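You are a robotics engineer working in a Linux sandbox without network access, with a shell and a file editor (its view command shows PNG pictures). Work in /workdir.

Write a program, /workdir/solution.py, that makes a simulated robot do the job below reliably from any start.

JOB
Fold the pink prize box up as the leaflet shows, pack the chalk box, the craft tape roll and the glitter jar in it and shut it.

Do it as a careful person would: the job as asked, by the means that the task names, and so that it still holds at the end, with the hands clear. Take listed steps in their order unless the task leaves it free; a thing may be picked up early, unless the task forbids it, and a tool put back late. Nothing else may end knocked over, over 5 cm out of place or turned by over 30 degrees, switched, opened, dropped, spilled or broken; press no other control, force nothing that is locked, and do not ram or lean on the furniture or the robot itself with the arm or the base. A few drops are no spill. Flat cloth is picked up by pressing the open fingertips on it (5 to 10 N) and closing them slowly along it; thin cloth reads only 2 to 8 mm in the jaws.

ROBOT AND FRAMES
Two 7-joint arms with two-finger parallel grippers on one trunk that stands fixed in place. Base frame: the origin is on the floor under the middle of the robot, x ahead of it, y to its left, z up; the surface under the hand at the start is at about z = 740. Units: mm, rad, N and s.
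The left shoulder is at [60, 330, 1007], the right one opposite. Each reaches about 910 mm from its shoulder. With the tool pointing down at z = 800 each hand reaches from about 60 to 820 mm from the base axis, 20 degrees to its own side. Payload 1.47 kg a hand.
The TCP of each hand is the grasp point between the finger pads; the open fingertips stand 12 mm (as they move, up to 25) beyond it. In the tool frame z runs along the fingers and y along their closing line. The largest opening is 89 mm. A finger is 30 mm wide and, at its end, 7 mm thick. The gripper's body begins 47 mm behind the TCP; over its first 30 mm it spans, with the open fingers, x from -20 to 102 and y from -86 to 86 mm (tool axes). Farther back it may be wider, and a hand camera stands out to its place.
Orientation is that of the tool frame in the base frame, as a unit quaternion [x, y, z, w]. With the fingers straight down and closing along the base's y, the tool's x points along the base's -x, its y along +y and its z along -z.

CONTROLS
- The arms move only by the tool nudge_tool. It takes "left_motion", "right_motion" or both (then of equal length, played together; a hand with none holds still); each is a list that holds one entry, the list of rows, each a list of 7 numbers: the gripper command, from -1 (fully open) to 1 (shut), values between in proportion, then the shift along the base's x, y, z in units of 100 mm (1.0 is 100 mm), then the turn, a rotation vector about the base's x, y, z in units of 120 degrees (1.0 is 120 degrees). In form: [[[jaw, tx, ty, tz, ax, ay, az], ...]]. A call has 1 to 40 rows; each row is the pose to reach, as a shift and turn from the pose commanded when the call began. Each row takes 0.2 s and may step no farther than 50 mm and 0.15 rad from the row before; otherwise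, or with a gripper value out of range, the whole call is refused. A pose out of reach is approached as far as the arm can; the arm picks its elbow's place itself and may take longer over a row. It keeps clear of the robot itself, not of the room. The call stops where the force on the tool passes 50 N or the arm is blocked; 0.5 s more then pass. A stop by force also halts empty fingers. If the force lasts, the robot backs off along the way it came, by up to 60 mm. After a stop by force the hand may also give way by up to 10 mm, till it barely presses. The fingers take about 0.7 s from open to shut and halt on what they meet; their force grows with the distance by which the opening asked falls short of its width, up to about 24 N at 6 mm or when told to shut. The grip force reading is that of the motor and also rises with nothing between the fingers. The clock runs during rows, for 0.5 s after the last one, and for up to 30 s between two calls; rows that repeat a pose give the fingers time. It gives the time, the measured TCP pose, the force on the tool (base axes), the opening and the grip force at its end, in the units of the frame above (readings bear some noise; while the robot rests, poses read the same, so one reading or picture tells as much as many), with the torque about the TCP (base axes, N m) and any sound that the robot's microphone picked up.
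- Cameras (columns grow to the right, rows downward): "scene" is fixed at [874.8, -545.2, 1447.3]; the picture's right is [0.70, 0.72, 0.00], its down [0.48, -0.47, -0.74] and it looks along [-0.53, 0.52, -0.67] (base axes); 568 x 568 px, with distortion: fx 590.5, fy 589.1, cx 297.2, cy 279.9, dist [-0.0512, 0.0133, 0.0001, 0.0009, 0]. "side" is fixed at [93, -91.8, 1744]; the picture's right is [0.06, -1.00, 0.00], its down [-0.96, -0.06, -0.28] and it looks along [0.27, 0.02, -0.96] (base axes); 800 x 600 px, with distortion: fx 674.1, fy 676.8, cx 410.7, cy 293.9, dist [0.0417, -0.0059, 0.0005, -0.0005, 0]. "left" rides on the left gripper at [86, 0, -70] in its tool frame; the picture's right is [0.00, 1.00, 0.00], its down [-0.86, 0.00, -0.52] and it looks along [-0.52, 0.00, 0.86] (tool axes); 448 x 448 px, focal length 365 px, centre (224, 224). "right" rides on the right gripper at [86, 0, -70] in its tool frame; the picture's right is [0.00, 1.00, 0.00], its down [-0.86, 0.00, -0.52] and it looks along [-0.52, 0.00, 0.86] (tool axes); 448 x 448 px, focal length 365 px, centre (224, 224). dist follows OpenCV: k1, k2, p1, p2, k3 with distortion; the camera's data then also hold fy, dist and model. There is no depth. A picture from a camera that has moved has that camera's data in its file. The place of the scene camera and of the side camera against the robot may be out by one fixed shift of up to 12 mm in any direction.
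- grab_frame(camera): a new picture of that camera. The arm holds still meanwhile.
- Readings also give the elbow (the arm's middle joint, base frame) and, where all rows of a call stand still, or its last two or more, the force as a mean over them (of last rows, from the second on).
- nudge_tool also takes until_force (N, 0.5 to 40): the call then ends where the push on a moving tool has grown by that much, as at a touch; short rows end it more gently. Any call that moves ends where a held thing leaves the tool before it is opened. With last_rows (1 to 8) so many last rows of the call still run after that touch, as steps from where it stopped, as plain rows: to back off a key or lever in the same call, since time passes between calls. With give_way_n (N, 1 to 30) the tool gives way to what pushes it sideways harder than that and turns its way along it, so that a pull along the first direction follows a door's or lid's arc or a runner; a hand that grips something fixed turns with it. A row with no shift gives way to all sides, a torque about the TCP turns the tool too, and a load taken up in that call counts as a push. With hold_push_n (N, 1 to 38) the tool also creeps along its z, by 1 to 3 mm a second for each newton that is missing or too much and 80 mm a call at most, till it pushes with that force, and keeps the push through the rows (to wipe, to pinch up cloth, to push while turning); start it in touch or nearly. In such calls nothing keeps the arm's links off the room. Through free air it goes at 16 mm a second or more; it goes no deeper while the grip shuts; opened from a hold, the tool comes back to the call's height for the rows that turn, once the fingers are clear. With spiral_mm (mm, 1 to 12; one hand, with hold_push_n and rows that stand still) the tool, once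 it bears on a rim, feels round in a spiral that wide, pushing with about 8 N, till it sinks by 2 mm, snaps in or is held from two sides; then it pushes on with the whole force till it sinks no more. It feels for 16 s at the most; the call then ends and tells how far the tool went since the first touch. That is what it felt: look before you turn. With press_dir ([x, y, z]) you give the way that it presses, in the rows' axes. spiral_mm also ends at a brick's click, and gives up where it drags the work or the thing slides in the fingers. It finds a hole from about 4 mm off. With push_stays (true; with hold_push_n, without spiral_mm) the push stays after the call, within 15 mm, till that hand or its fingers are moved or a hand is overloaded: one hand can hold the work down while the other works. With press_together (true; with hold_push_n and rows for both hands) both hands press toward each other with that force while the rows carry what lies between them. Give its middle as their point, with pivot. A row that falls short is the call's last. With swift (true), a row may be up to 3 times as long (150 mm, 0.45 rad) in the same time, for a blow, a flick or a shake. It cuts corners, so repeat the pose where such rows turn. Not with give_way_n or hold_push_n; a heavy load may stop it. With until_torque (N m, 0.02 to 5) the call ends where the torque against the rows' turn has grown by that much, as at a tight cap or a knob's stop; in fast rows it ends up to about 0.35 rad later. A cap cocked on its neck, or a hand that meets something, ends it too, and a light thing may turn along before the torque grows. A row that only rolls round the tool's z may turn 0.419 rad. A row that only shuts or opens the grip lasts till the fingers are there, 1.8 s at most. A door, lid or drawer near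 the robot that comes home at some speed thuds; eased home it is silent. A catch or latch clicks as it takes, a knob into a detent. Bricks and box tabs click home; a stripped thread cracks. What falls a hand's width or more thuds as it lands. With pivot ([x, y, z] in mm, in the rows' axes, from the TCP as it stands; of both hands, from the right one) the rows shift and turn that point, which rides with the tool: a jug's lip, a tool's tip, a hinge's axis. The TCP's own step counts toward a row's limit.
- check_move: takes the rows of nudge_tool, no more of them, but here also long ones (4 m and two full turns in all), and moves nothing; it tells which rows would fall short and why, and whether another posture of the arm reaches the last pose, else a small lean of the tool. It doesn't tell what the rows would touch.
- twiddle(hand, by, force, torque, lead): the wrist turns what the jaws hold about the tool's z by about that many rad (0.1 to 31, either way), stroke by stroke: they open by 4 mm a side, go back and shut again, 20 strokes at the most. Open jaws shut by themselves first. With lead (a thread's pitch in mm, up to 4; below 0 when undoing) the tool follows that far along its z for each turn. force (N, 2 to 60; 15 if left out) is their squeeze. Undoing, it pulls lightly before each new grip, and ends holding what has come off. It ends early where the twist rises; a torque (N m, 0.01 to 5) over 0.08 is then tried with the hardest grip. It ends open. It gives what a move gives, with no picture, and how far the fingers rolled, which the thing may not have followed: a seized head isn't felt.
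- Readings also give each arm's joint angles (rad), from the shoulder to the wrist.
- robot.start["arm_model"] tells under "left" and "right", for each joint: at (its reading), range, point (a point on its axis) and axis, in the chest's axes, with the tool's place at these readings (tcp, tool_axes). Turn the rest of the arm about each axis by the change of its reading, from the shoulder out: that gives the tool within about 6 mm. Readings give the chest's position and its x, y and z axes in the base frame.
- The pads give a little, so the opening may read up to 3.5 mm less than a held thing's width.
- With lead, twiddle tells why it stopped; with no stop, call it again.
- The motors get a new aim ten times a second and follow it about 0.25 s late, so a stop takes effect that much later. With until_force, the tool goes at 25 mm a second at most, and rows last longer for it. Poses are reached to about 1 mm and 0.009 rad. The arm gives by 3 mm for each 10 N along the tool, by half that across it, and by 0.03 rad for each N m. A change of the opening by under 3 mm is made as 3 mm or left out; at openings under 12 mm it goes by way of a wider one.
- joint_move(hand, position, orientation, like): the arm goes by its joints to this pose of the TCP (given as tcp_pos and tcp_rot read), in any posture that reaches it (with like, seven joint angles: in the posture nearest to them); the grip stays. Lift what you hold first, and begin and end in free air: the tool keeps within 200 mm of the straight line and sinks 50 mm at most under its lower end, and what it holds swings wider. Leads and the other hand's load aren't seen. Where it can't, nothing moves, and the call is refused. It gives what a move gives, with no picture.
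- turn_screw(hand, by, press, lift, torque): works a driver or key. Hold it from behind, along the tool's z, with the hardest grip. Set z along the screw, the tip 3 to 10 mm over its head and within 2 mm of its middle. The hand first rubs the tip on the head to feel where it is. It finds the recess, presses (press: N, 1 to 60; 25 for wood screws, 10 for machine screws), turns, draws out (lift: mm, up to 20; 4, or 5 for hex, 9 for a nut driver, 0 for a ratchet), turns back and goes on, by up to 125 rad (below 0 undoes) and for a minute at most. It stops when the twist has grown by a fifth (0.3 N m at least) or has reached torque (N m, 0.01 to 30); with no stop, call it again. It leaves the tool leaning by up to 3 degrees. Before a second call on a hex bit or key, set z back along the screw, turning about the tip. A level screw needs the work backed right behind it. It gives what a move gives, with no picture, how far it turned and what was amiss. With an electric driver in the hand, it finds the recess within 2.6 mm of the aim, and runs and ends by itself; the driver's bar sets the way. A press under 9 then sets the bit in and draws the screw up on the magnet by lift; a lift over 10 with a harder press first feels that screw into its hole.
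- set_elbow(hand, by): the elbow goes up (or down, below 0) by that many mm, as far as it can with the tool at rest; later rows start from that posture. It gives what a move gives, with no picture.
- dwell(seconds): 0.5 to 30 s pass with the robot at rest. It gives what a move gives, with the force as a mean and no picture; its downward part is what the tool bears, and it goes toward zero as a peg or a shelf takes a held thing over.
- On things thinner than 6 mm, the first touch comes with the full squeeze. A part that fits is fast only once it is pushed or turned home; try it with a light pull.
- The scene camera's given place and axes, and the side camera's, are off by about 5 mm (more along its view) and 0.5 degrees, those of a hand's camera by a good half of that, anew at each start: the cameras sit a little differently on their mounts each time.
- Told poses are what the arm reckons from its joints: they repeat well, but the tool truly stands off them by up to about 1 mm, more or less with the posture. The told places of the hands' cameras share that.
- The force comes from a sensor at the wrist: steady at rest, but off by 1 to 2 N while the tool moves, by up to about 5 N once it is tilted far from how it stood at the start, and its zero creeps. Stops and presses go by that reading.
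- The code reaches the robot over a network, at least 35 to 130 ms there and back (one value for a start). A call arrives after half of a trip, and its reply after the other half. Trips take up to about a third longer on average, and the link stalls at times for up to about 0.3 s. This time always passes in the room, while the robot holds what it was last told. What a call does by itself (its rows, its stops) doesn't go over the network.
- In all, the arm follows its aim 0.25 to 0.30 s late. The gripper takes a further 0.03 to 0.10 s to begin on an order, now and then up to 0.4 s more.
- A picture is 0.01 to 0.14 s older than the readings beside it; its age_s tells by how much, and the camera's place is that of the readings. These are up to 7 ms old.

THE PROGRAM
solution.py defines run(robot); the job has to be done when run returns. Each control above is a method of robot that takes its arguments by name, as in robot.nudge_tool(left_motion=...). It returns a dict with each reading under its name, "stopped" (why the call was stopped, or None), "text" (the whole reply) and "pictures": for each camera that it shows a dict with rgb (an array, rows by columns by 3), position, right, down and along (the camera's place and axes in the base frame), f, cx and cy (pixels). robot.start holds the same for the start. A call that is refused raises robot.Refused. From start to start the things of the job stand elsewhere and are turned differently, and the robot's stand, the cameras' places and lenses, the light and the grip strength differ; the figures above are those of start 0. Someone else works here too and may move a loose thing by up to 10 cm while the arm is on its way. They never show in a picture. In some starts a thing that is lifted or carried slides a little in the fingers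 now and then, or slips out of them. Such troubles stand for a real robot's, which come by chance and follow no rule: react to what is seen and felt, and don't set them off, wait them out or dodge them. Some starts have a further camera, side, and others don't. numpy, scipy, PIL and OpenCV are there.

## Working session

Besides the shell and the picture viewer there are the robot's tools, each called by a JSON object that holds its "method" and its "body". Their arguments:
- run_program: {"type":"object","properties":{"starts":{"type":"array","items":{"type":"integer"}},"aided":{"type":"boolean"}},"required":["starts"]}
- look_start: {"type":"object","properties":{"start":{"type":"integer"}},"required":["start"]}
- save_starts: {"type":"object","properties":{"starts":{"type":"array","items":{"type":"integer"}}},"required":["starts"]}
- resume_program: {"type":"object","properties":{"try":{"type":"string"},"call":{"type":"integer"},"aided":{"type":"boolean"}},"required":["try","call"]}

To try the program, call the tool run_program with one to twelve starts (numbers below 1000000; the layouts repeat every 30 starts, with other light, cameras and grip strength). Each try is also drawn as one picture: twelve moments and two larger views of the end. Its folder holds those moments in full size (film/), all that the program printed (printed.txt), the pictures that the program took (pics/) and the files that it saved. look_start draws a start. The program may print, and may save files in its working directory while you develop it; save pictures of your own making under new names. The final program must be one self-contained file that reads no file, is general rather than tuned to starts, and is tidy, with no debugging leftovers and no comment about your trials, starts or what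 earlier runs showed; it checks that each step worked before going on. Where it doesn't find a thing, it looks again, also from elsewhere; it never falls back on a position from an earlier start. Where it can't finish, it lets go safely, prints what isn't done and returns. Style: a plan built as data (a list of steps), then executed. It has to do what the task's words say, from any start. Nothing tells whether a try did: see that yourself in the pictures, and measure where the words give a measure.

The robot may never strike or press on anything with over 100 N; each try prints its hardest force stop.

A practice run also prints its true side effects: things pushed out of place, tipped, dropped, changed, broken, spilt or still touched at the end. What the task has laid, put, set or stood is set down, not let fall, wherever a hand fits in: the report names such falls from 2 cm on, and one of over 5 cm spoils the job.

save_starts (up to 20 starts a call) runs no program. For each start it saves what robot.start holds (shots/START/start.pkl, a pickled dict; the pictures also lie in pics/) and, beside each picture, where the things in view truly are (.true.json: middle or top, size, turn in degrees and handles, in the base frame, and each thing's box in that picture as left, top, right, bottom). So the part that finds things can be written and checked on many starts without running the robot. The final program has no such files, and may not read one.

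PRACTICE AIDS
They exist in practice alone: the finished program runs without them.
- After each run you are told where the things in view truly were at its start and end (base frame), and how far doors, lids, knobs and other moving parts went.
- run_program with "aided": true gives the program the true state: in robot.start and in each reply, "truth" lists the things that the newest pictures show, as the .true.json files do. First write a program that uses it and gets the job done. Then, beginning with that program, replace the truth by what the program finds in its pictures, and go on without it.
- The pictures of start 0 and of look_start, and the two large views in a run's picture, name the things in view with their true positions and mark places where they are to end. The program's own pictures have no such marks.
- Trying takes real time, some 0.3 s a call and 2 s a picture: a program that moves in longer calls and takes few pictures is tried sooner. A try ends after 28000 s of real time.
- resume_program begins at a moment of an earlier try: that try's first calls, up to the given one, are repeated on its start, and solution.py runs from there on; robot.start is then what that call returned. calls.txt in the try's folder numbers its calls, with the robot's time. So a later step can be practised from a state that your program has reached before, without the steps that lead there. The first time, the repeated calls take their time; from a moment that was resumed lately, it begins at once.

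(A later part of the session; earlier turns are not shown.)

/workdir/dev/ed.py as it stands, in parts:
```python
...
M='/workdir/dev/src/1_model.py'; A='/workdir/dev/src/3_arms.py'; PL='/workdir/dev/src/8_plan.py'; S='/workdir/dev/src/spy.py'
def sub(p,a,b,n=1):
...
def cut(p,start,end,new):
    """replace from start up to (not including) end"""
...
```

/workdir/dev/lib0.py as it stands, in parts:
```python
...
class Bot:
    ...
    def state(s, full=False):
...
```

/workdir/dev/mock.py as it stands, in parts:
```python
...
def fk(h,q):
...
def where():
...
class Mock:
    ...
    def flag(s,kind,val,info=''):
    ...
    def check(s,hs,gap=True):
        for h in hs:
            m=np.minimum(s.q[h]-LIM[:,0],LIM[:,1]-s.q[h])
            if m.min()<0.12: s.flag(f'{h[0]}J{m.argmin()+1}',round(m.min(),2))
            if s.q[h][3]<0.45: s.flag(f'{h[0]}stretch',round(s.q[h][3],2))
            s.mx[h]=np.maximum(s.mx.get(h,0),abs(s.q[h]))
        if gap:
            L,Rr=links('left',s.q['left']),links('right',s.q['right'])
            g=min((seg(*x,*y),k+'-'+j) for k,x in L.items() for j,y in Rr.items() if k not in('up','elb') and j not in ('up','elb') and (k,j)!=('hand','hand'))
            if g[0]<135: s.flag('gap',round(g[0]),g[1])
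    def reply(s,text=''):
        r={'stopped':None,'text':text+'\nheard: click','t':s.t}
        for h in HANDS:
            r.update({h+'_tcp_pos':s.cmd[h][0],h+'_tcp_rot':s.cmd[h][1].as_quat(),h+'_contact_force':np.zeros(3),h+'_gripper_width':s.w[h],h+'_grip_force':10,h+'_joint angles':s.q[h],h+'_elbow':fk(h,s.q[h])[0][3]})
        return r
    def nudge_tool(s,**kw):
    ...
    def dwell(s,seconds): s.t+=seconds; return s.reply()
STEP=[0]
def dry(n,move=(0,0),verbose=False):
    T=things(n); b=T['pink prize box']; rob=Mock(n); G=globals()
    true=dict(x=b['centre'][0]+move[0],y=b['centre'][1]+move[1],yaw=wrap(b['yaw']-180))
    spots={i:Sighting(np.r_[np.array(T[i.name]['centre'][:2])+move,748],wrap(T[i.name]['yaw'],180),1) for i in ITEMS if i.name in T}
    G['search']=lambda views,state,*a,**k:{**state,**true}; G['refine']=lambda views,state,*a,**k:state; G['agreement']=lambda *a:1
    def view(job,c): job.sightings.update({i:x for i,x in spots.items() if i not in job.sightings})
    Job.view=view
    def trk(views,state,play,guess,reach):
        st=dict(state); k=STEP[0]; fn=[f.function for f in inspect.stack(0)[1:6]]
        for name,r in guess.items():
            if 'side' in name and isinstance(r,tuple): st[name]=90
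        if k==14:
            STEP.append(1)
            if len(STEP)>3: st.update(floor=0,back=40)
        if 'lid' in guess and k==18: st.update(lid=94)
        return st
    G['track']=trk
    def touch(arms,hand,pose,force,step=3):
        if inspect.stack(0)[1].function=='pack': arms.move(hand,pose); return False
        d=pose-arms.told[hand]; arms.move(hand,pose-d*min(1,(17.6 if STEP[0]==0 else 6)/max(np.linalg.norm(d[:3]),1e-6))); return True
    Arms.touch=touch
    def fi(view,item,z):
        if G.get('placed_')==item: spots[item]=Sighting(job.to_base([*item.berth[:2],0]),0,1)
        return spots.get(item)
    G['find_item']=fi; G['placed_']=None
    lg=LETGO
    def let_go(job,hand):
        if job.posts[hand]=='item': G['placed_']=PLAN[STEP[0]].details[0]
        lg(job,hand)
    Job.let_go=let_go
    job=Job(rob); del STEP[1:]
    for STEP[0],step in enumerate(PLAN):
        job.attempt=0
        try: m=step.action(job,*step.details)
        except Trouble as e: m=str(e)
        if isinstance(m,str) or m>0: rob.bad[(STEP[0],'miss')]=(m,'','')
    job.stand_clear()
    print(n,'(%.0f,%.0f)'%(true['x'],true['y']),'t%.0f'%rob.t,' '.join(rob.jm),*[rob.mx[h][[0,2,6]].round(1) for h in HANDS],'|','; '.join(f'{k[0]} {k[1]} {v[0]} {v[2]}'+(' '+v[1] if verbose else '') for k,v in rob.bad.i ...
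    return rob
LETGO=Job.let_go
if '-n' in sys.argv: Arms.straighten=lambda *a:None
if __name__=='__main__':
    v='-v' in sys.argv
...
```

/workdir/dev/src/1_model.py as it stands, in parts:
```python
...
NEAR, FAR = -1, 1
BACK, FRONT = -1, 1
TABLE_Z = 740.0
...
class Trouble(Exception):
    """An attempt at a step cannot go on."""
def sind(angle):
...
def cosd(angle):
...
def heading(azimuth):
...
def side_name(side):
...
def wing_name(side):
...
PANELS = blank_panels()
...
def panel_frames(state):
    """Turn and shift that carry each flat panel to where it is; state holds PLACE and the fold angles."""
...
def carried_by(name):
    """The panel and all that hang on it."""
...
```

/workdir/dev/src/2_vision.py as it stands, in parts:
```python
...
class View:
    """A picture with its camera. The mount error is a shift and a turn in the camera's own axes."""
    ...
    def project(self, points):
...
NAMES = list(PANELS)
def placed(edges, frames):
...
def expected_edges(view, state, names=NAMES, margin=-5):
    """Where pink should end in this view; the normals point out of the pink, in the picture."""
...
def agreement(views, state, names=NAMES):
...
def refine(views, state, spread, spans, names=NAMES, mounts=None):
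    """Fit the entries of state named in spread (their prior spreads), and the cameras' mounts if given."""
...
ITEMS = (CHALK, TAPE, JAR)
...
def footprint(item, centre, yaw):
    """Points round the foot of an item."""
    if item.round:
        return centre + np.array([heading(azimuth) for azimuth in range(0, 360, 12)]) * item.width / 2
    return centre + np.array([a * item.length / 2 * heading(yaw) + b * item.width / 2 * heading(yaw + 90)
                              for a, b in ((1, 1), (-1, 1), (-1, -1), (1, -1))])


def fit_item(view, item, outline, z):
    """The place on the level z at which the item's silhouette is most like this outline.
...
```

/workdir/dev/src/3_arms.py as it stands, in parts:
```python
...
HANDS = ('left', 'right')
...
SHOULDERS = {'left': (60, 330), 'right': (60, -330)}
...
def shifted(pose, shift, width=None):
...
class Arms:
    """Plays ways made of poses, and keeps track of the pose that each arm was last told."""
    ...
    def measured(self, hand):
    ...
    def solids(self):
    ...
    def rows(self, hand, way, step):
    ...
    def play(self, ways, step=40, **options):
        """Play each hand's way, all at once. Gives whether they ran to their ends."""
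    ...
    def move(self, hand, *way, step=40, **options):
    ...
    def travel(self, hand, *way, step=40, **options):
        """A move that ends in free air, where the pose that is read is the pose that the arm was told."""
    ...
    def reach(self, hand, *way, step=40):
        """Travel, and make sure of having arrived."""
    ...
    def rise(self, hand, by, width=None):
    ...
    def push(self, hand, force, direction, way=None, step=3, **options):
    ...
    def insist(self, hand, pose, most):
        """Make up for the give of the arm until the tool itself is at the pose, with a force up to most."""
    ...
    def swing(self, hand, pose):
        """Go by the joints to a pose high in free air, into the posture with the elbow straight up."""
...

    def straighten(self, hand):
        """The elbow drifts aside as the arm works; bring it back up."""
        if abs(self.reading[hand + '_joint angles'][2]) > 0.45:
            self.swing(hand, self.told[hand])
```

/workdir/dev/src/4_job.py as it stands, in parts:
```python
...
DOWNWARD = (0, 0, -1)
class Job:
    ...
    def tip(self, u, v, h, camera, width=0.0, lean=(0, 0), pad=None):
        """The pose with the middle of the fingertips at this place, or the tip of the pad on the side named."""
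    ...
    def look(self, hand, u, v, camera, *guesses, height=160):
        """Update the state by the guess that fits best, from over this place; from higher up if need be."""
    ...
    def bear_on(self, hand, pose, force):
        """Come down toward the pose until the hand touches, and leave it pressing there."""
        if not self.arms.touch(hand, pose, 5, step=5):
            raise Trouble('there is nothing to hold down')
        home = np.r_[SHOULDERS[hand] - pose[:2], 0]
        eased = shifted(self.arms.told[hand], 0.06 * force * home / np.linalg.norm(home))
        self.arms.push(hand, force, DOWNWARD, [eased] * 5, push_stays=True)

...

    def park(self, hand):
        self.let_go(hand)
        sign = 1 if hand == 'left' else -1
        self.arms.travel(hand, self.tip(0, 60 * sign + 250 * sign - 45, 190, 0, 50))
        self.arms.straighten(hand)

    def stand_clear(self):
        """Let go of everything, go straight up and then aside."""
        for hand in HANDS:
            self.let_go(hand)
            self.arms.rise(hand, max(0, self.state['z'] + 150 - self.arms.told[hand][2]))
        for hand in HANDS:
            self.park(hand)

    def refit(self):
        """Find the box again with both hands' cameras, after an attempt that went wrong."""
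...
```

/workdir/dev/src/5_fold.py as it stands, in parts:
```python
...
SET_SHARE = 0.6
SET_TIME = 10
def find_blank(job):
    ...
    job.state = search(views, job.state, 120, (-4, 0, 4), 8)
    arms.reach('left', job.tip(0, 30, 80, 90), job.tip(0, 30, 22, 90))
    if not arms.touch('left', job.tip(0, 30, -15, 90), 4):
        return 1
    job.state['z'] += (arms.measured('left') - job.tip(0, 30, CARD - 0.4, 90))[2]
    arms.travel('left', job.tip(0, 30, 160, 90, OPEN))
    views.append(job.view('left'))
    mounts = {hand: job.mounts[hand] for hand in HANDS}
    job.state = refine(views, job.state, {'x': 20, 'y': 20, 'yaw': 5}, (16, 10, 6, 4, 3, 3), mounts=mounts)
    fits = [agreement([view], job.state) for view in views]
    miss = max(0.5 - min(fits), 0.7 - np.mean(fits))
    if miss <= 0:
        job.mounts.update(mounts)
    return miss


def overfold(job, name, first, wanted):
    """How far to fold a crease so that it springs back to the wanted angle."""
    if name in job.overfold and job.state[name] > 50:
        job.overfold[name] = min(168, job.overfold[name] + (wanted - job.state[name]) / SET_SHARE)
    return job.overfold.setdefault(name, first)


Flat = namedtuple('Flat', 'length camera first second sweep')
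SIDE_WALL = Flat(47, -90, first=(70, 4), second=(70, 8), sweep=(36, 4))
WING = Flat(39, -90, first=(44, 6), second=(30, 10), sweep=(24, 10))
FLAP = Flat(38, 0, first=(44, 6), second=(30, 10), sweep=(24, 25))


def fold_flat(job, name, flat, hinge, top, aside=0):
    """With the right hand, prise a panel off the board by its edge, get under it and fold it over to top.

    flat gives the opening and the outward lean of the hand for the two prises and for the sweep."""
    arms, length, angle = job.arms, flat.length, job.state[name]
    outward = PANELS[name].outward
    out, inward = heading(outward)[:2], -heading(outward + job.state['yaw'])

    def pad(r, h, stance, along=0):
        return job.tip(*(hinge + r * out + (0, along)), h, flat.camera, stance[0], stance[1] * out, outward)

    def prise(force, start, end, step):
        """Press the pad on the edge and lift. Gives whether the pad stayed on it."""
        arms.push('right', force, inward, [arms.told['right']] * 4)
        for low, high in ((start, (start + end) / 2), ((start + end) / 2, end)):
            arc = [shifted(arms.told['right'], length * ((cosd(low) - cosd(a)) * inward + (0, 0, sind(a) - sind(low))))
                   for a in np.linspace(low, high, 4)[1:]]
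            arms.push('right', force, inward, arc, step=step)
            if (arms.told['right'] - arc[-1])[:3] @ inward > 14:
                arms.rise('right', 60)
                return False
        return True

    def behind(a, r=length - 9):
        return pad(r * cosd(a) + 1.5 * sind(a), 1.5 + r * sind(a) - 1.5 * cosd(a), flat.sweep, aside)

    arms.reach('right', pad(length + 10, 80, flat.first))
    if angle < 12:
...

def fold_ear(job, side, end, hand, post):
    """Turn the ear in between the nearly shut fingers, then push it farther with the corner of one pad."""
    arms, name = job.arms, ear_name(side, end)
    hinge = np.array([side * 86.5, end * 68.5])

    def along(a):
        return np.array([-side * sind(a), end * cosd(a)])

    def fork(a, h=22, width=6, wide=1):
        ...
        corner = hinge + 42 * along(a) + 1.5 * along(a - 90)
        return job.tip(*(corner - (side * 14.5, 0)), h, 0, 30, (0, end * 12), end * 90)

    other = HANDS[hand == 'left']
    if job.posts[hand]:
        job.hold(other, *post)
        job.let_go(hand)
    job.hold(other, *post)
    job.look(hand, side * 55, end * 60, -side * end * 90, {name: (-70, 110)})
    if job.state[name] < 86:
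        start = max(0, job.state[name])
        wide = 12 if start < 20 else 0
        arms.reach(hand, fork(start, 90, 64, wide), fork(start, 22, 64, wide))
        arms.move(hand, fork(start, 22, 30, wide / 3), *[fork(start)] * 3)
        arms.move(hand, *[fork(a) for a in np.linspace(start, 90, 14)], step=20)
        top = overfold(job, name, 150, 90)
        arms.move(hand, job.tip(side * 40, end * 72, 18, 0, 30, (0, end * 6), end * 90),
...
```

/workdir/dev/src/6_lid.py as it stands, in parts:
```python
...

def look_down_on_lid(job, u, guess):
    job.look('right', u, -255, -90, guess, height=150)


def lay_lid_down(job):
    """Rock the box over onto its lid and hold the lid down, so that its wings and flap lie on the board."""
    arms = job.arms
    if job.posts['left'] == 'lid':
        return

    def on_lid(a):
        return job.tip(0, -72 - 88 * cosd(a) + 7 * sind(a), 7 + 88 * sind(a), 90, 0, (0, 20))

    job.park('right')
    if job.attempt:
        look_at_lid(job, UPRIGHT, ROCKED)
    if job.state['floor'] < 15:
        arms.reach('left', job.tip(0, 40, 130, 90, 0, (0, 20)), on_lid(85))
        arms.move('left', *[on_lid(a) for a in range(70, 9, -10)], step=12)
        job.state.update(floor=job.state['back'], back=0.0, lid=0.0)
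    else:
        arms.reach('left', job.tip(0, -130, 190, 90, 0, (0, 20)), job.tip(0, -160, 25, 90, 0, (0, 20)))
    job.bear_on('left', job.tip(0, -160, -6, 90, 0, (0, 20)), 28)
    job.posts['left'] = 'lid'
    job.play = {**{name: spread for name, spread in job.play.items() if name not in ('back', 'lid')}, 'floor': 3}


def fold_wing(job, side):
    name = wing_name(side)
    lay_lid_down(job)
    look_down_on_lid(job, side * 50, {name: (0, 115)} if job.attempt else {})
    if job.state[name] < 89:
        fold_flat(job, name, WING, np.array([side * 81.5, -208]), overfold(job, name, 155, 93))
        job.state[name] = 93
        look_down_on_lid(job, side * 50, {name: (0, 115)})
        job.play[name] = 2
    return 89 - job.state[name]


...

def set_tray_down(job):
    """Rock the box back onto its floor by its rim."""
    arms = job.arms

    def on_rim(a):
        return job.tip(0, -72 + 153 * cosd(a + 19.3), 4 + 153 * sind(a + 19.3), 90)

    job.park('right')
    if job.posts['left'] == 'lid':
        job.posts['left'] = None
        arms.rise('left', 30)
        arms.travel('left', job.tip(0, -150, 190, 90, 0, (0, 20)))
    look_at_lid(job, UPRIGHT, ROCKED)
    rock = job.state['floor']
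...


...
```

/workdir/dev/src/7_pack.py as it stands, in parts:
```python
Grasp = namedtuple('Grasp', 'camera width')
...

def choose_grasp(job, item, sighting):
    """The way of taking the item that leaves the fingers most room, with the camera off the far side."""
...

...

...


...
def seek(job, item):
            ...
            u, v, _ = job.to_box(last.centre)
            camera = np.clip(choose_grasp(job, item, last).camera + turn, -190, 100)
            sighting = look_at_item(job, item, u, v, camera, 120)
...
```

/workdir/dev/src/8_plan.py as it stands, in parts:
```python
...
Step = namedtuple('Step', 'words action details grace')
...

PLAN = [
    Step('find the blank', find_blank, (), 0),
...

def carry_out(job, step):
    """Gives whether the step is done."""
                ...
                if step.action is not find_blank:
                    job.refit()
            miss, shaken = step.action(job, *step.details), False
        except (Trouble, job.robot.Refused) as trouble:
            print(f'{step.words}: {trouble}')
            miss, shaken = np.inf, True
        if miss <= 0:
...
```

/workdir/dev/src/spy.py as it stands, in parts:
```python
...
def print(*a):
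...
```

View /workdir/dev/m1.png

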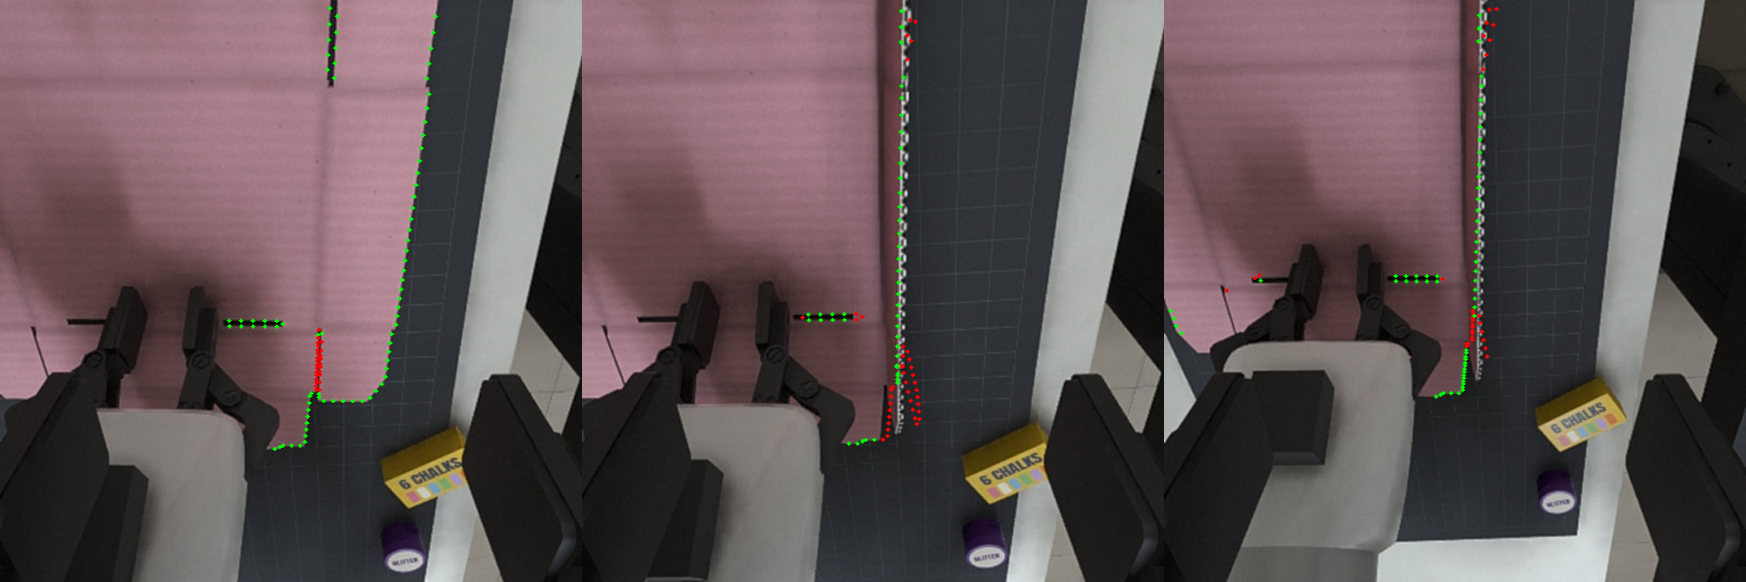

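```bash
cd /workdir/dev; python3 - <<'E'
from ed import *
# ---- calibration
cut(F,"    job.state = refine(views, job.state, {'x': 20, 'y': 20, 'yaw': 5}, (16, 10, 6, 4, 3, 3), mounts=mounts)","    miss = max(0.5","""    job.state = refine(views, job.state, {'x': 20, 'y': 20, 'yaw': 5}, (20, 16, 16, 12, 10, 10), mounts=mounts)
    fits = [agreement([view], refine([view], job.state, {'x': 2, 'y': 2, 'yaw': 0.5}, (5, 3))) for view in views]
""")
sub(F,"miss = max(0.5 - min(fits), 0.7 - np.mean(fits))","miss = max(0.45 - min(fits), 0.7 - np.mean(fits))")
# ---- flat panels
cut(F,"def overfold(job","def fold_ear(job",'''def overfold(job, name, first, wanted):
    """How far to fold a crease so that it springs back to the wanted angle."""
    if name in job.overfold and job.state[name] > 50:
        job.overfold[name] = min(first + 12, job.overfold[name] + wanted - job.state[name])
    return job.overfold.setdefault(name, first)


# A panel that lies on the board. The three stances are the right hand's opening and its outward lean: to prise
# the panel up, to get under it and to sweep it over. survey(job, flat, guess) holds the card down and looks.
Flat = namedtuple('Flat', 'name hinge length camera first second sweep aside top wanted least survey')


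def survey_side(job, flat, guess):
    ears = [name for name in carried_by(flat.name)[1:]]
    job.hold('left', 0, 45, 30, 25)
    job.look('right', flat.hinge[0] / 4, -125, -90, {**guess, **dict.fromkeys(ears, (-45, 5) if guess else 0.0)})
    job.hold('left', 0, 45, 30, 25)


SIDES = [Flat(side_name(side), (side * 86.5, 10), 47, -90, (70, 4), (70, 8), (36, 4), -22, 148, 90, 86, survey_side)
         for side in (NEAR, FAR)]


def edge_pad(job, flat, r, h, stance, along=0):
    """The right hand with the tip of its outer pad r out from the panel's crease."""
    outward = PANELS[flat.name].outward
    out = heading(outward)[:2]
    return job.tip(*(flat.hinge + r * out + (0, along)), h, flat.camera, stance[0], stance[1] * out, outward)


def lift_edge(job, flat, force, start, end, step):
    """Press the pad on the panel's edge and lift it by friction. Gives whether the pad stayed on it."""
    arms, inward = job.arms, -heading(PANELS[flat.name].outward + job.state['yaw'])
    arms.push('right', force, inward, [arms.told['right']] * 4)
    for low, high in ((start, (start + end) / 2), ((start + end) / 2, end)):
        arc = [shifted(arms.told['right'], flat.length * ((cosd(low) - cosd(a)) * inward + (0, 0, sind(a) - sind(low))))
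               for a in np.linspace(low, high, 4)[1:]]
        arms.push('right', force, inward, arc, step=step)
        if (arms.told['right'] - arc[-1])[:3] @ inward > 14:
            return False
    return True


def prise(job, flat):
    """Bend the panel up far enough for a fingertip to get under it."""
    arms, length = job.arms, flat.length

    def pad(r, h, stance=flat.first):
        return edge_pad(job, flat, r, h, stance)

    flat.survey(job, flat, {flat.name: (0, 110)} if job.attempt or job.state[flat.name] else {})
    if job.state[flat.name] < 11:
        arms.reach('right', pad(length + 10, 80), pad(length + 9, 7))
        arms.touch('right', pad(length + 9, -4), 3, step=2)
        level = max(-1, (arms.measured('right') - pad(length + 9, 0))[2])
        arms.move('right', pad(length + 2, level + 0.2))
        if lift_edge(job, flat, min(21, 15 + 2 * job.attempt), 0, 42, 2):
            arms.travel('right', pad(length + 14, 0.67 * length, flat.second))
        arms.rise('right', 50)
        flat.survey(job, flat, {flat.name: (0, 60)})
        job.play[flat.name] = 3
    return 11 - job.state[flat.name]


def fold_over(job, flat):
    """Get a finger under the panel and hold it folded well past square, so that it springs back to square."""
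    arms, name, length = job.arms, flat.name, flat.length
    inward = -heading(PANELS[name].outward + job.state['yaw'])

    def pad(r, h, stance=flat.second):
        return edge_pad(job, flat, r, h, stance, flat.aside * (stance == flat.sweep))

    def behind(a, r=length - 9):
        return pad(r * cosd(a) + 1.5 * sind(a), 1.5 + r * sind(a) - 1.5 * cosd(a), flat.sweep)

    if job.attempt:
        flat.survey(job, flat, {name: (0, 115)})
    angle = job.state[name]
    if angle >= flat.least:
        return 0
    arms.reach('right', pad(length + 10, 80))
    if angle < 40:
        start = max(15, angle)
        level = max(3, length * sind(start) - 11)
        arms.travel('right', pad(length + 10, level), pad(length * cosd(start) + 3, level))
        if not lift_edge(job, flat, 8 + job.attempt, start, start + 29, 3):
            arms.rise('right', 60)
            return np.inf
        here = arms.told['right']
        arms.move('right', *[shifted(here, length * (a * inward + (0, 0, b))) for a, b in ((0.21, 0.15), (0.38, 0.22))],
                  step=4)
    else:
        arms.travel('right', pad(length + 5, length - 20, flat.sweep), behind(min(angle - 15, 75), length - 13))
    top = overfold(job, name, flat.top, flat.wanted)
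    arms.move('right', behind(90, length - 11), *[behind(a) for a in range(105, int(top) - 4, 15)], behind(top), step=4)
    arms.insist('right', behind(top), 14)
    arms.dwell(SET_TIME)
    clear = SET_SHARE * top - 20
    arms.move('right', *[behind(a) for a in np.arange(top - 15, clear, -15)], behind(clear), step=8)
    arms.travel('right', pad((length - 9) * cosd(clear) + 6, 80, flat.sweep))
    job.state[name] = flat.wanted
    flat.survey(job, flat, {name: (0, 115)})
    job.play.update(dict.fromkeys(carried_by(name), 3))
    return flat.least - job.state[name]


''')
cut(L,"def look_down_on_lid","def lay_lid_down","")
cut(L,"def fold_wing","def set_tray_down",'''def survey_lid(job, flat, guess):
    lay_lid_down(job)
    job.look('right', 0.6 * flat.hinge[0], -255, -90, guess, height=150)


# The flap is left short of square: its spring against the front wall is what keeps the lid shut.
WINGS = [Flat(wing_name(side), (side * 81.5, -208), 39, -90, (44, 6), (30, 10), (24, 10), 0, 155, 93, 89, survey_lid)
         for side in (NEAR, FAR)]
FLAP = Flat('flap', (0, -252.5), 38, 0, (44, 6), (30, 10), (24, 25), 0, 108, 64, 55, survey_lid)


''')
cut(PL,"PLAN = [","def carry_out",'''
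def flat_steps(flat, grace):
    return (Step(f'prise the {flat.name} off the board', prise, (flat,), 3),
            Step(f'fold the {flat.name} up', fold_over, (flat,), grace))


PLAN = [
    Step('find the blank', find_blank, (), 0),
    *(step for side in SIDES for step in flat_steps(side, 4)),
    Step('fold the far back ear in', fold_ear, (FAR, BACK, 'right', (0, 85, 60, 25)), 4),
    Step('fold the near back ear in', fold_ear, (NEAR, BACK, 'right', (0, 85, 60, 25)), 4),
    Step('fold the far front ear in', fold_ear, (FAR, FRONT, 'right', (-30, 146, 50, 20)), 8),
    Step('fold the near front ear in', fold_ear, (NEAR, FRONT, 'left', (0, -110, 60, -25)), 8),
    Step('fold the front wall up', raise_front, (), 10),
    Step('roll the inner wall over and lock it', roll_inner_wall, (), 0),
    Step('bring the tray within reach of both hands', draw_tray_in, (), 0),
    Step('fold the back wall up', raise_back, (), 5),
    *(step for wing in WINGS for step in flat_steps(wing, 3)),
    *flat_steps(FLAP, 10),
    Step('set the box on its floor', set_tray_down, (), 0),
    *(Step(f'pack the {item.name}', pack, (item,), 12) for item in ITEMS),
    Step('shut the lid', shut_lid, (), 0),
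]


''')
sub(PL,"""                    job.refit()
""","""                    job.refit()
            for hand in HANDS:
                if job.arms.askew(hand) and not job.posts[hand] and step.action is not find_blank:
                    job.park(hand)
""")
cut(A,"    def straighten(self, hand):",None,'''    def askew(self, hand):
        """The elbow drifts aside as the arm works. Gives whether it has gone far."""
        return abs(self.reading[hand + '_joint angles'][2]) > 1.0


''')
cut(J,"    def park(self, hand):","    def stand_clear",'''    def park(self, hand):
        """Go aside to where the upper arm stands upright, so that it can be turned while the hand stays put."""
        arms, sign = self.arms, 1 if hand == 'left' else -1
        self.let_go(hand)
        shoulder_x, shoulder_y = SHOULDERS[hand]
        y = self.state['y'] + 310 * sign - 45
        rest = np.r_[shoulder_x + np.sqrt(max(300 ** 2, 460 ** 2 - (y - shoulder_y) ** 2)), y, TABLE_Z + 250, 0, 0, 0, 50]
        arms.travel(hand, shifted(arms.told[hand], (0, 0, max(0, self.state['z'] + 150 - arms.told[hand][2]))), rest)
        if abs(arms.reading[hand + '_joint angles'][2]) > 0.5:
            arms.swing(hand, rest)

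''')
cut(J,"        if not self.arms.touch(hand, pose, 5, step=5):","    def let_go",'''        arms = self.arms
        if not arms.touch(hand, pose, 5, step=5):
            raise Trouble('there is nothing to hold down')
        home = np.r_[SHOULDERS[hand] - pose[:2], 0]
        ease = 0.06 * force * home / np.linalg.norm(home)
        for _ in range(2):
            arms.push(hand, force, DOWNWARD, [shifted(arms.told[hand], ease)] * 4, push_stays=True)
            ease = np.clip(0.2 * np.array(arms.reading[hand + '_contact_force']) * (1, 1, 0), -3, 3)
            if np.linalg.norm(ease) < 1:
                break

    def hold(self, hand, u, v, width, lean):
        """Hold the card down at this place, with the hand leaning toward its own side."""
        def over(h):
            return self.tip(u, v, h, 90 * np.sign(lean), width, (0, lean))

        if self.posts[hand] != (u, v) or np.hypot(*(self.arms.measured(hand) - over(0))[:2]) > 12:
            self.let_go(hand)
            self.arms.reach(hand, over(100), over(60))
            self.bear_on(hand, over(-6), 28)
            self.posts[hand] = (u, v)
            if (self.arms.measured(hand) - over(0))[2] > 16:
                raise Trouble('something is under the holding hand')

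''')
sub(F,"""    ears = [name for name in carried_by(flat.name)[1:]]
    job.hold('left', 0, 45, 30, 25)
    job.look('right', flat.hinge[0] / 4, -125, -90, {**guess, **dict.fromkeys(ears, (-45, 5) if guess else 0.0)})
""","""    ears = carried_by(flat.name)[1:] if flat.name in job.overfold else ()
    job.hold('left', 0, 45, 30, 25)
    job.look('right', flat.hinge[0] / 4, -125, -90, {**guess, **dict.fromkeys(ears, (-45, 5))})
""")
# ---- mock
m='/workdir/dev/mock.py'
cut(m,"    def trk(","    G['track']=trk",'''    def trk(views,state,play,guess,reach):
        st=dict(state); step=PLAN[STEP[0]]; fn=step.action.__name__
        if fn=='prise' and guess: st[step.details[0].name]=17
        if fn=='fold_over':
            for name in guess:
                if 'ear' in name: st[name]=-15
        if fn=='set_tray_down':
            STEP.append(1)
            if len(STEP)>3: st.update(floor=0,back=40)
        if 'lid' in guess and fn=='shut_lid': st.update(lid=94)
        if '-f' in sys.argv: fisher(views,st,play,guess)
        return st
''')
cut(m,"    def view(job,c)","    Job.view=view",'''    def view(job,c):
        job.sightings.update({i:x for i,x in spots.items() if i not in job.sightings})
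        if c in HANDS:
            pos,rot=rob.cmd[c]; M=rot.as_matrix()
            return View(c,dict(position=pos+M@[86,0,-70],right=M@[0,1,0],down=M@[-0.857,0,-0.515],along=M@[-0.515,0,0.857],f=365,cx=224,cy=224,rgb=np.zeros((448,448,3))),1,np.zeros(6),job.arms.solids())
''')
sub(m,"STEP=[0]\n",'''STEP=[0]
def fisher(views,st,play,guess):
    rg=[k for k,v in guess.items() if isinstance(v,tuple)]; moved={n for k in rg for n in carried_by(k)}; tr=[n for n in NAMES if n not in moved]
    def sig(names,spread):
        keys=list(spread); rows=[]; cnt=0
        for v in views:
            e=expected_edges(v,st,names); cnt+=len(e.panel); f=lambda s:(v.project(placed(e,panel_frames(s)))*e.normals).sum(axis=1); f0=f(st)
            rows.append(np.array([(f({**st,k:st[k]+0.01})-f0)/0.01 for k in keys]).T)
        Jm=np.vstack(rows); C=np.linalg.inv(Jm.T@Jm/9+np.diag([spread[k]**-2. for k in keys])); return cnt,dict(zip(keys,np.sqrt(np.diag(C))))
    base={'x':10,'y':10,'yaw':3,**{k:v for k,v in play.items() if k not in guess}}
    c1,s1=sig(tr,base); c2,s2=sig(NAMES,{**base,**dict.fromkeys(rg,20)})
    print('  ',STEP[0],where().split('/')[0],'trusted',c1,'%.1f %.1f %.1f'%tuple(s1[k] for k in('x','y','yaw')),'all',c2,'%.1f %.1f %.1f'%tuple(s2[k] for k in('x','y','yaw')),*['%s %.1f'%(k,s2[k]) for k in rg])
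''')
sub(m,"if '-n' in sys.argv: Arms.straighten=lambda *a:None\n","")
sub(m,"        try: m=step.action(job,*step.details)","        for h in HANDS:\n            if STEP[0] and job.arms.askew(h) and not job.posts[h]: job.park(h)\n        try: m=step.action(job,*step.details)")
sub(m,"            if s.q[h][3]<0.45","            d=np.linalg.norm(fk(h,s.q[h])[0][4]-[*SHOULDERS[h],1007])\n            if d<170: s.flag(f'{h[0]}near',round(d))\n            if s.q[h][3]<0.45")
E
python3 mock.py -f 9
```

```text
   1 prise:817 trusted 113 0.4 0.5 0.2 all 113 0.4 0.5 0.2
   1 prise:826 trusted 83 0.6 0.6 0.2 all 117 0.4 0.5 0.2 near side 5.0
   2 fold_over:868 trusted 75 0.6 0.6 0.2 all 100 0.5 0.5 0.2 near side 1.8 near back ear 3.4 near front ear 3.0
   3 prise:817 trusted 95 0.5 0.5 0.2 all 95 0.5 0.5 0.2
   3 prise:826 trusted 65 0.8 0.6 0.3 all 99 0.5 0.6 0.2 far side 5.1
   4 fold_over:868 trusted 66 0.7 0.6 0.2 all 107 0.6 0.5 0.2 far side 0.8 far back ear 0.9 far front ear 20.0
   5 fold_ear:893 trusted 69 1.0 0.7 0.3 all 71 1.0 0.7 0.3 far back ear 1.8
   5 fold_ear:907 trusted 137 0.3 0.5 0.1 all 155 0.3 0.5 0.1 far back ear 1.0
   6 fold_ear:893 trusted 91 0.5 0.6 0.2 all 108 0.5 0.6 0.2 near back ear 2.7
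   6 fold_ear:907 trusted 66 0.6 0.6 0.3 all 84 0.6 0.6 0.3 near back ear 1.1
   7 fold_ear:893 trusted 82 0.8 0.4 0.3 all 82 0.8 0.4 0.3 far front ear 20.0
   7 fold_ear:907 trusted 169 0.3 0.4 0.2 all 187 0.3 0.3 0.2 far front ear 0.9
   8 fold_ear:893 trusted 107 0.3 0.5 0.2 all 122 0.3 0.5 0.2 near front ear 2.4
   8 fold_ear:907 trusted 95 0.4 0.3 0.2 all 114 0.4 0.3 0.2 near front ear 0.9
   9 raise_fron:944 trusted 141 0.5 0.3 0.2 all 141 0.5 0.3 0.2
   9 raise_fron:962 trusted 86 0.9 0.4 0.3 all 137 0.5 0.4 0.2 front 0.5
   10 roll_inner:1031 trusted 56 1.2 1.0 0.4 all 87 0.7 1.0 0.2 front 1.2
   11 draw_tray_:1082 trusted 93 0.2 0.3 0.2 all 93 0.2 0.3 0.2
   11 draw_tray_:1087 trusted 93 0.2 0.3 0.2 all 93 0.2 0.3 0.2
   12 raise_back:1115 trusted 150 0.3 0.2 0.2 all 168 0.3 0.2 0.2 back 3.2
   13 prise:817 trusted 92 0.9 0.3 0.2 all 92 0.9 0.3 0.2
   13 prise:826 trusted 70 1.0 0.3 0.2 all 103 0.9 0.3 0.2 near wing 3.9
   14 fold_over:868 trusted 69 1.0 0.3 0.2 all 92 0.9 0.3 0.2 near wing 1.9
   15 prise:817 trusted 96 0.8 0.3 0.2 all 96 0.8 0.3 0.2
   15 prise:826 trusted 74 0.9 0.3 0.2 all 107 0.9 0.3 0.2 far wing 3.9
   16 fold_over:868 trusted 74 0.9 0.3 0.2 all 94 0.9 0.3 0.2 far wing 0.9
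   17 prise:817 trusted 91 0.9 0.3 0.2 all 91 0.9 0.3 0.2
   17 prise:826 trusted 58 1.1 0.7 0.4 all 91 0.9 0.6 0.2 flap 1.9
   18 fold_over:868 trusted 58 1.1 0.7 0.4 all 79 1.0 0.7 0.3 flap 1.1
   19 set_tray_d:1166 trusted 91 0.3 0.2 0.3 all 150 0.3 0.2 0.1 back 0.5
   19 set_tray_d:1166 trusted 59 2.7 1.4 0.7 all 150 0.3 0.7 0.1 floor 0.3
   19 set_tray_d:1173 trusted 150 0.3 0.2 0.2 all 177 0.3 0.2 0.2 back 2.7
   19 set_tray_d:1173 trusted 27 2.3 1.5 1.0 all 177 0.3 0.2 0.2 floor 0.5
   20 pack:1299 trusted 177 0.3 0.2 0.2 all 177 0.3 0.2 0.2
   21 pack:1299 trusted 177 0.3 0.2 0.2 all 177 0.3 0.2 0.2
   22 pack:1299 trusted 177 0.3 0.2 0.2 all 177 0.3 0.2 0.2
   23 shut_lid:1199 trusted 150 0.3 0.2 0.2 all 177 0.3 0.2 0.2 back 2.7
   23 shut_lid:1231 trusted 57 0.4 0.3 0.4 all 122 0.4 0.3 0.3 lid 1.5 back 0.7
   23 shut_lid:1231 trusted 57 0.4 0.3 0.4 all 122 0.4 0.3 0.3 back 0.7 lid 1.5
9 (439,-172) t592 0l:40/-0 0r:13/-0 23l:34/-33 [2.2 1.9 2.5] [0.7 0.6 2.3] | 2 miss 101 ; 13 rJ4 0.07 ; 13 rnear 154 ; 14 rJ4 0.08 ; 14 rnear 157 ; 14 miss 104 
```

```bash
cd /workdir/dev; python3 - <<'E'
from ed import *
cut(F,"def survey_side","SIDES = [",'''def survey_side(job, flat, guess):
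    """The ears of a side are bent back alike when it is folded far over; the front one is hidden."""
    _, back_ear, front_ear = carried_by(flat.name)
    job.hold('left', 0, 45, 30, 25)
    job.look('right', flat.hinge[0] / 4, -125, -90, {**guess, back_ear: (-45, 5)} if flat.name in job.overfold else guess)
    job.state[front_ear] = job.state[back_ear]
    job.hold('left', 0, 45, 30, 25)


''')
cut(F,"def prise(job, flat):","def fold_ear(job",'''def prise(job, flat):
    """Bend the panel up far enough for a fingertip to get under it. Gives whether that worked."""
    arms, length = job.arms, flat.length

    def pad(r, h, stance=flat.first):
        return edge_pad(job, flat, r, h, stance)

    arms.reach('right', pad(length + 10, 80), pad(length + 9, 7))
    arms.touch('right', pad(length + 9, -4), 3, step=2)
    level = max(-1, (arms.measured('right') - pad(length + 9, 0))[2])
    arms.move('right', pad(length + 2, level + 0.2))
    lifted = lift_edge(job, flat, min(21, 15 + 2 * job.attempt), 0, 42, 2)
    if lifted:
        arms.travel('right', pad(length + 14, 0.67 * length, flat.second))
    arms.rise('right', 50)
    return lifted


def fold_flat(job, flat):
    """Get a finger under the panel and hold it folded well past square, so that it springs back to square."""
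    arms, name, length = job.arms, flat.name, flat.length
    inward = -heading(PANELS[name].outward + job.state['yaw'])

    def pad(r, h, stance=flat.second):
        return edge_pad(job, flat, r, h, stance, flat.aside * (stance == flat.sweep))

    def behind(a, r=length - 9):
        return pad(r * cosd(a) + 1.5 * sind(a), 1.5 + r * sind(a) - 1.5 * cosd(a), flat.sweep)

    flat.survey(job, flat, {name: (0, 115)} if job.attempt else {})
    angle = job.state[name]
    if angle >= flat.least:
        return 0
    if angle < 45:
        if not prise(job, flat):
            return np.inf
        flat.survey(job, flat, {name: 17.0})
        level = max(3, length * sind(17) - 11)
        arms.reach('right', pad(length + 10, 80), pad(length + 10, level))
        arms.move('right', pad(length * cosd(17) + 3, level))
        if not lift_edge(job, flat, 8 + job.attempt, 17, 46, 3):
            arms.rise('right', 60)
            return np.inf
        here = arms.told['right']
        arms.move('right', *[shifted(here, length * (a * inward + (0, 0, b))) for a, b in ((0.21, 0.15), (0.38, 0.22))],
                  step=4)
    else:
        arms.reach('right', pad(length + 10, 80, flat.sweep), pad(length + 5, length - 24, flat.sweep))
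        arms.move('right', behind(min(angle - 15, 75), length - 13), step=10)
    top = overfold(job, name, flat.top, flat.wanted)
    arms.move('right', behind(90, length - 11), *[behind(a) for a in range(105, int(top) - 4, 15)], behind(top), step=4)
    arms.insist('right', behind(top), 14)
    arms.dwell(SET_TIME)
    clear = SET_SHARE * top - 20
    arms.move('right', *[behind(a) for a in np.arange(top - 15, clear, -15)], behind(clear), step=8)
    arms.travel('right', pad((length - 9) * cosd(clear) + 6, 80, flat.sweep))
    job.state[name] = flat.wanted
    flat.survey(job, flat, {name: (0, 115)})
    job.play.update(dict.fromkeys(carried_by(name), 3))
    return flat.least - job.state[name]


''')
sub(F,"-side * end * 90, {name: (-70, 110)})","-side * end * 90, {name: (-45, 110)} if job.attempt else {})")
cut(PL,"\ndef flat_steps","PLAN = [","")
sub(PL,"*(step for side in SIDES for step in flat_steps(side, 4)),","*(Step(f'fold the {side.name} up', fold_flat, (side,), 4) for side in SIDES),")
sub(PL,"""    *(step for wing in WINGS for step in flat_steps(wing, 3)),
    *flat_steps(FLAP, 10),""","""    *(Step(f'fold the {wing.name} in', fold_flat, (wing,), 3) for wing in WINGS),
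    Step('fold the flap in', fold_flat, (FLAP,), 10),""")
m='/workdir/dev/mock.py'
sub(m,"""        if fn=='prise' and guess: st[step.details[0].name]=17
        if fn=='fold_over':
            for name in guess:
                if 'ear' in name: st[name]=-15
""","""        if fn=='fold_flat':
            for name in guess:
                if ' ear' in name: st[name]=-15
""")
sub(m,"if d<170:","if d<150:")
# pack: camera range by bearing
sub(P,"""    if item.round:
        grasps = [Grasp(camera, item.width) for camera in range(-180, 91, 15)]
    else:
        along = sighting.yaw - job.state['yaw']
        grasps = [Grasp(along + 90 * k, item.length if k % 2 else item.width) for k in range(-3, 3)
                  if -195 <= along + 90 * k <= 105]
""","""    if item.round:
        grasps = [Grasp(camera, item.width) for camera in range(-180, 91, 15)]
    else:
        along = sighting.yaw - job.state['yaw']
        grasps = [Grasp(along + 90 * k, item.length if k % 2 else item.width) for k in range(-3, 3)]
    grasps = [grasp for grasp in grasps if grasp.camera == within_wrist(sighting.centre, grasp.camera)]
""")
sub(P,"def choose_grasp",'''def within_wrist(place, camera):
    """The azimuth nearest to this one that the left wrist can take over a place."""
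    x, y = place[:2] - SHOULDERS['left']
    bearing = np.degrees(np.arctan2(y, x))
    return np.clip(camera, bearing - 145, bearing + 145)


def choose_grasp''')
sub(P,"np.clip(choose_grasp(job, item, last).camera + turn, -190, 100)","within_wrist(last.centre, choose_grasp(job, item, last).camera + turn)")
E
python3 mock.py | cut -c1-200
```

```text
0 (402,-148) t608 0l:1/-0 0r:48/0 13r:4/-0 17l:39/-0 [2.  1.4 2.6] [1.4 1.4 2.4] | 11 rJ4 0.02 ; 11 rnear 140 
1 (523,-214) t598 0l:3/-0 0r:26/0 18l:5/-0 [1.4 1.  2.3] [0.5 0.5 2.2] | 
2 (396,-124) t602 0l:3/-0 0r:13/0 6r:1/-0 18l:28/-0 [1.8 1.3 2.6] [0.9 1.1 2.5] | 11 rJ4 -0.03 ; 11 rnear 127 
3 (410,-143) t598 0l:1/-0 0r:20/0 13r:3/-0 18l:4/-0 [1.5 0.9 2.6] [1.1 1.1 2.4] | 11 rJ4 0.04 ; 11 rnear 147 
4 (447,-219) t597 0l:2/-0 0r:20/0 18l:6/-0 [1.6 1.  2.5] [0.5 0.5 2.1] | 11 rJ4 0.06 
5 (490,-159) t599 0l:3/-0 0r:24/0 18l:9/-0 [1.6 1.1 2.4] [0.5 0.3 2.3] | 11 rJ4 0.11 
6 (410,-93) t598 0l:34/-0 0r:13/0 6r:2/-0 18l:40/-40 [2.1 1.9 2.5] [1.  1.2 2.6] | 11 rJ4 0.02 ; 11 rnear 139 
7 (460,-93) t599 0l:38/-0 0r:19/0 14r:2/-0 18l:43/-0 [3.2 2.3 2.4] [1.  0.9 2.6] | 11 rJ4 0.09 ; 17 lJ1 -0.19 ; 18 lJ1 -0.11 
8 (403,-157) t601 0l:1/-0 0r:28/0 14r:2/-0 18l:16/-0 [1.8 1.2 2.6] [1.  1.  2.3] | 11 rJ4 0.02 ; 11 rnear 140 
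9 (439,-172) t592 0l:40/-0 0r:13/-0 18l:34/-33 [2.2 1.9 2.5] [0.7 0.6 2.3] | 11 rJ4 0.07 
10 (468,-257) t599 0l:4/-0 0r:24/-0 9r:1/-0 14r:2/-0 18l:3/-0 [1.4 0.9 2.5] [1.  0.9 2.1] | 11 rJ4 0.09 
11 (395,-231) t599 0l:2/-0 0r:23/0 18l:22/-22 [3.2 2.6 2.6] [0.6 0.5 2.1] | 1 rJ4 0.04 ; 1 rnear 147 ; 4 rJ4 0.09 ; 11 rJ4 -0.03 ; 11 rnear 125 ; 18 lJ1 -0.16 
12 (444,-216) t593 0l:3/-0 0r:21/0 18l:40/-0 [2.  1.5 2.5] [0.5 0.5 2.1] | 11 rJ4 0.06 
13 (452,-142) t602 0l:3/-0 0r:22/0 18r:1/-0 18l:33/-33 [2.2 1.9 2.4] [0.9 0.8 2.5] | 11 rJ4 0.07 
14 (445,-125) t596 0l:3/-0 0r:23/0 14r:1/-0 18l:10/-0 [1.7 1.1 2.5] [0.9 0.9 2.5] | 11 rJ4 0.09 
15 (404,-141) t605 0l:1/-0 0r:86/-75 13r:4/-0 18l:22/-22 [3.3 2.7 2.6] [1.3 1.2 2.4] | 11 rJ4 0.03 ; 11 rnear 143 ; 18 lJ1 -0.25 
16 (410,-143) t599 0l:1/-0 0r:19/0 13r:3/-0 18l:21/-0 [1.8 1.3 2.6] [1.1 1.1 2.4] | 11 rJ4 0.04 ; 11 rnear 147 
17 (399,-143) t600 0l:38/-0 0r:38/0 13r:4/-0 18l:10/-0 [1.7 1.2 2.6] [1.4 1.4 2.4] | 11 rJ4 0.02 ; 11 rnear 139 
18 (391,-80) t592 0l:18/-0 0r:11/0 6r:114/-110 18l:63/-62 [2.2 1.8 2.5] [1.7 1.9 2.7] | 11 rJ4 -0.05 ; 11 rnear 121 
19 (410,-143) t605 0l:2/-0 0r:16/0 13r:3/-0 18l:8/-0 [1.6 1.1 2.6] [1.1 1.1 2.4] | 11 rJ4 0.04 ; 11 rnear 147 
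20 (398,-139) t604 0l:3/-0 0r:25/0 13r:3/-0 18l:11/-0 [1.7 1.2 2.6] [1.5 1.5 2.4] | 11 rJ4 0.02 ; 11 rnear 139 
21 (460,-143) t593 0l:3/-0 0r:13/0 18l:5/-0 [1.5 1.  2.4] [0.8 0.6 2.4] | 11 rJ4 0.07 
22 (460,-143) t594 0l:1/-0 0r:20/0 18l:13/-0 [1.7 1.2 2.4] [0.8 0.6 2.4] | 11 rJ4 0.07 
23 (401,-213) t597 0l:3/-0 0r:27/0 18l:68/-67 [2.1 1.8 2.6] [0.6 0.5 2.1] | 1 rJ4 0.08 ; 11 rJ4 -0.01 ; 11 rnear 130 
24 (460,-143) t597 0l:1/-0 0r:18/0 18l:33/-33 [2.2 1.9 2.4] [0.8 0.6 2.4] | 11 rJ4 0.07 
25 (446,-175) t591 0l:3/0 0r:110/-0 18l:13/-0 [1.7 1.2 2.5] [0.6 0.5 2.3] | 11 rJ4 0.07 
26 (390,-72) t601 0l:15/-0 0r:16/0 6r:117/-112 18l:3/-0 [1.3 0.8 2.5] [1.7 1.9 2.8] | 11 rJ4 -0.03 ; 11 rnear 124 
27 (450,-97) t595 0l:39/0 0r:51/-0 14r:2/-0 18l:33/-33 [2.2 1.9 2.4] [1.1 1.  2.6] | 11 rJ4 0.1 
28 (417,-77) t598 0l:13/-0 0r:14/0 6r:94/-92 18l:42/-0 [1.9 1.4 2.4] [1.8 1.9 2.8] | 11 rJ4 0.03 ; 11 rnear 143 
29 (405,-141) t599 0l:2/-0 0r:21/0 13r:3/-0 18l:5/-0 [1.6 1.  2.6] [1.1 1.1 2.4] | 11 rJ4 0.04 ; 11 rnear 145 
```

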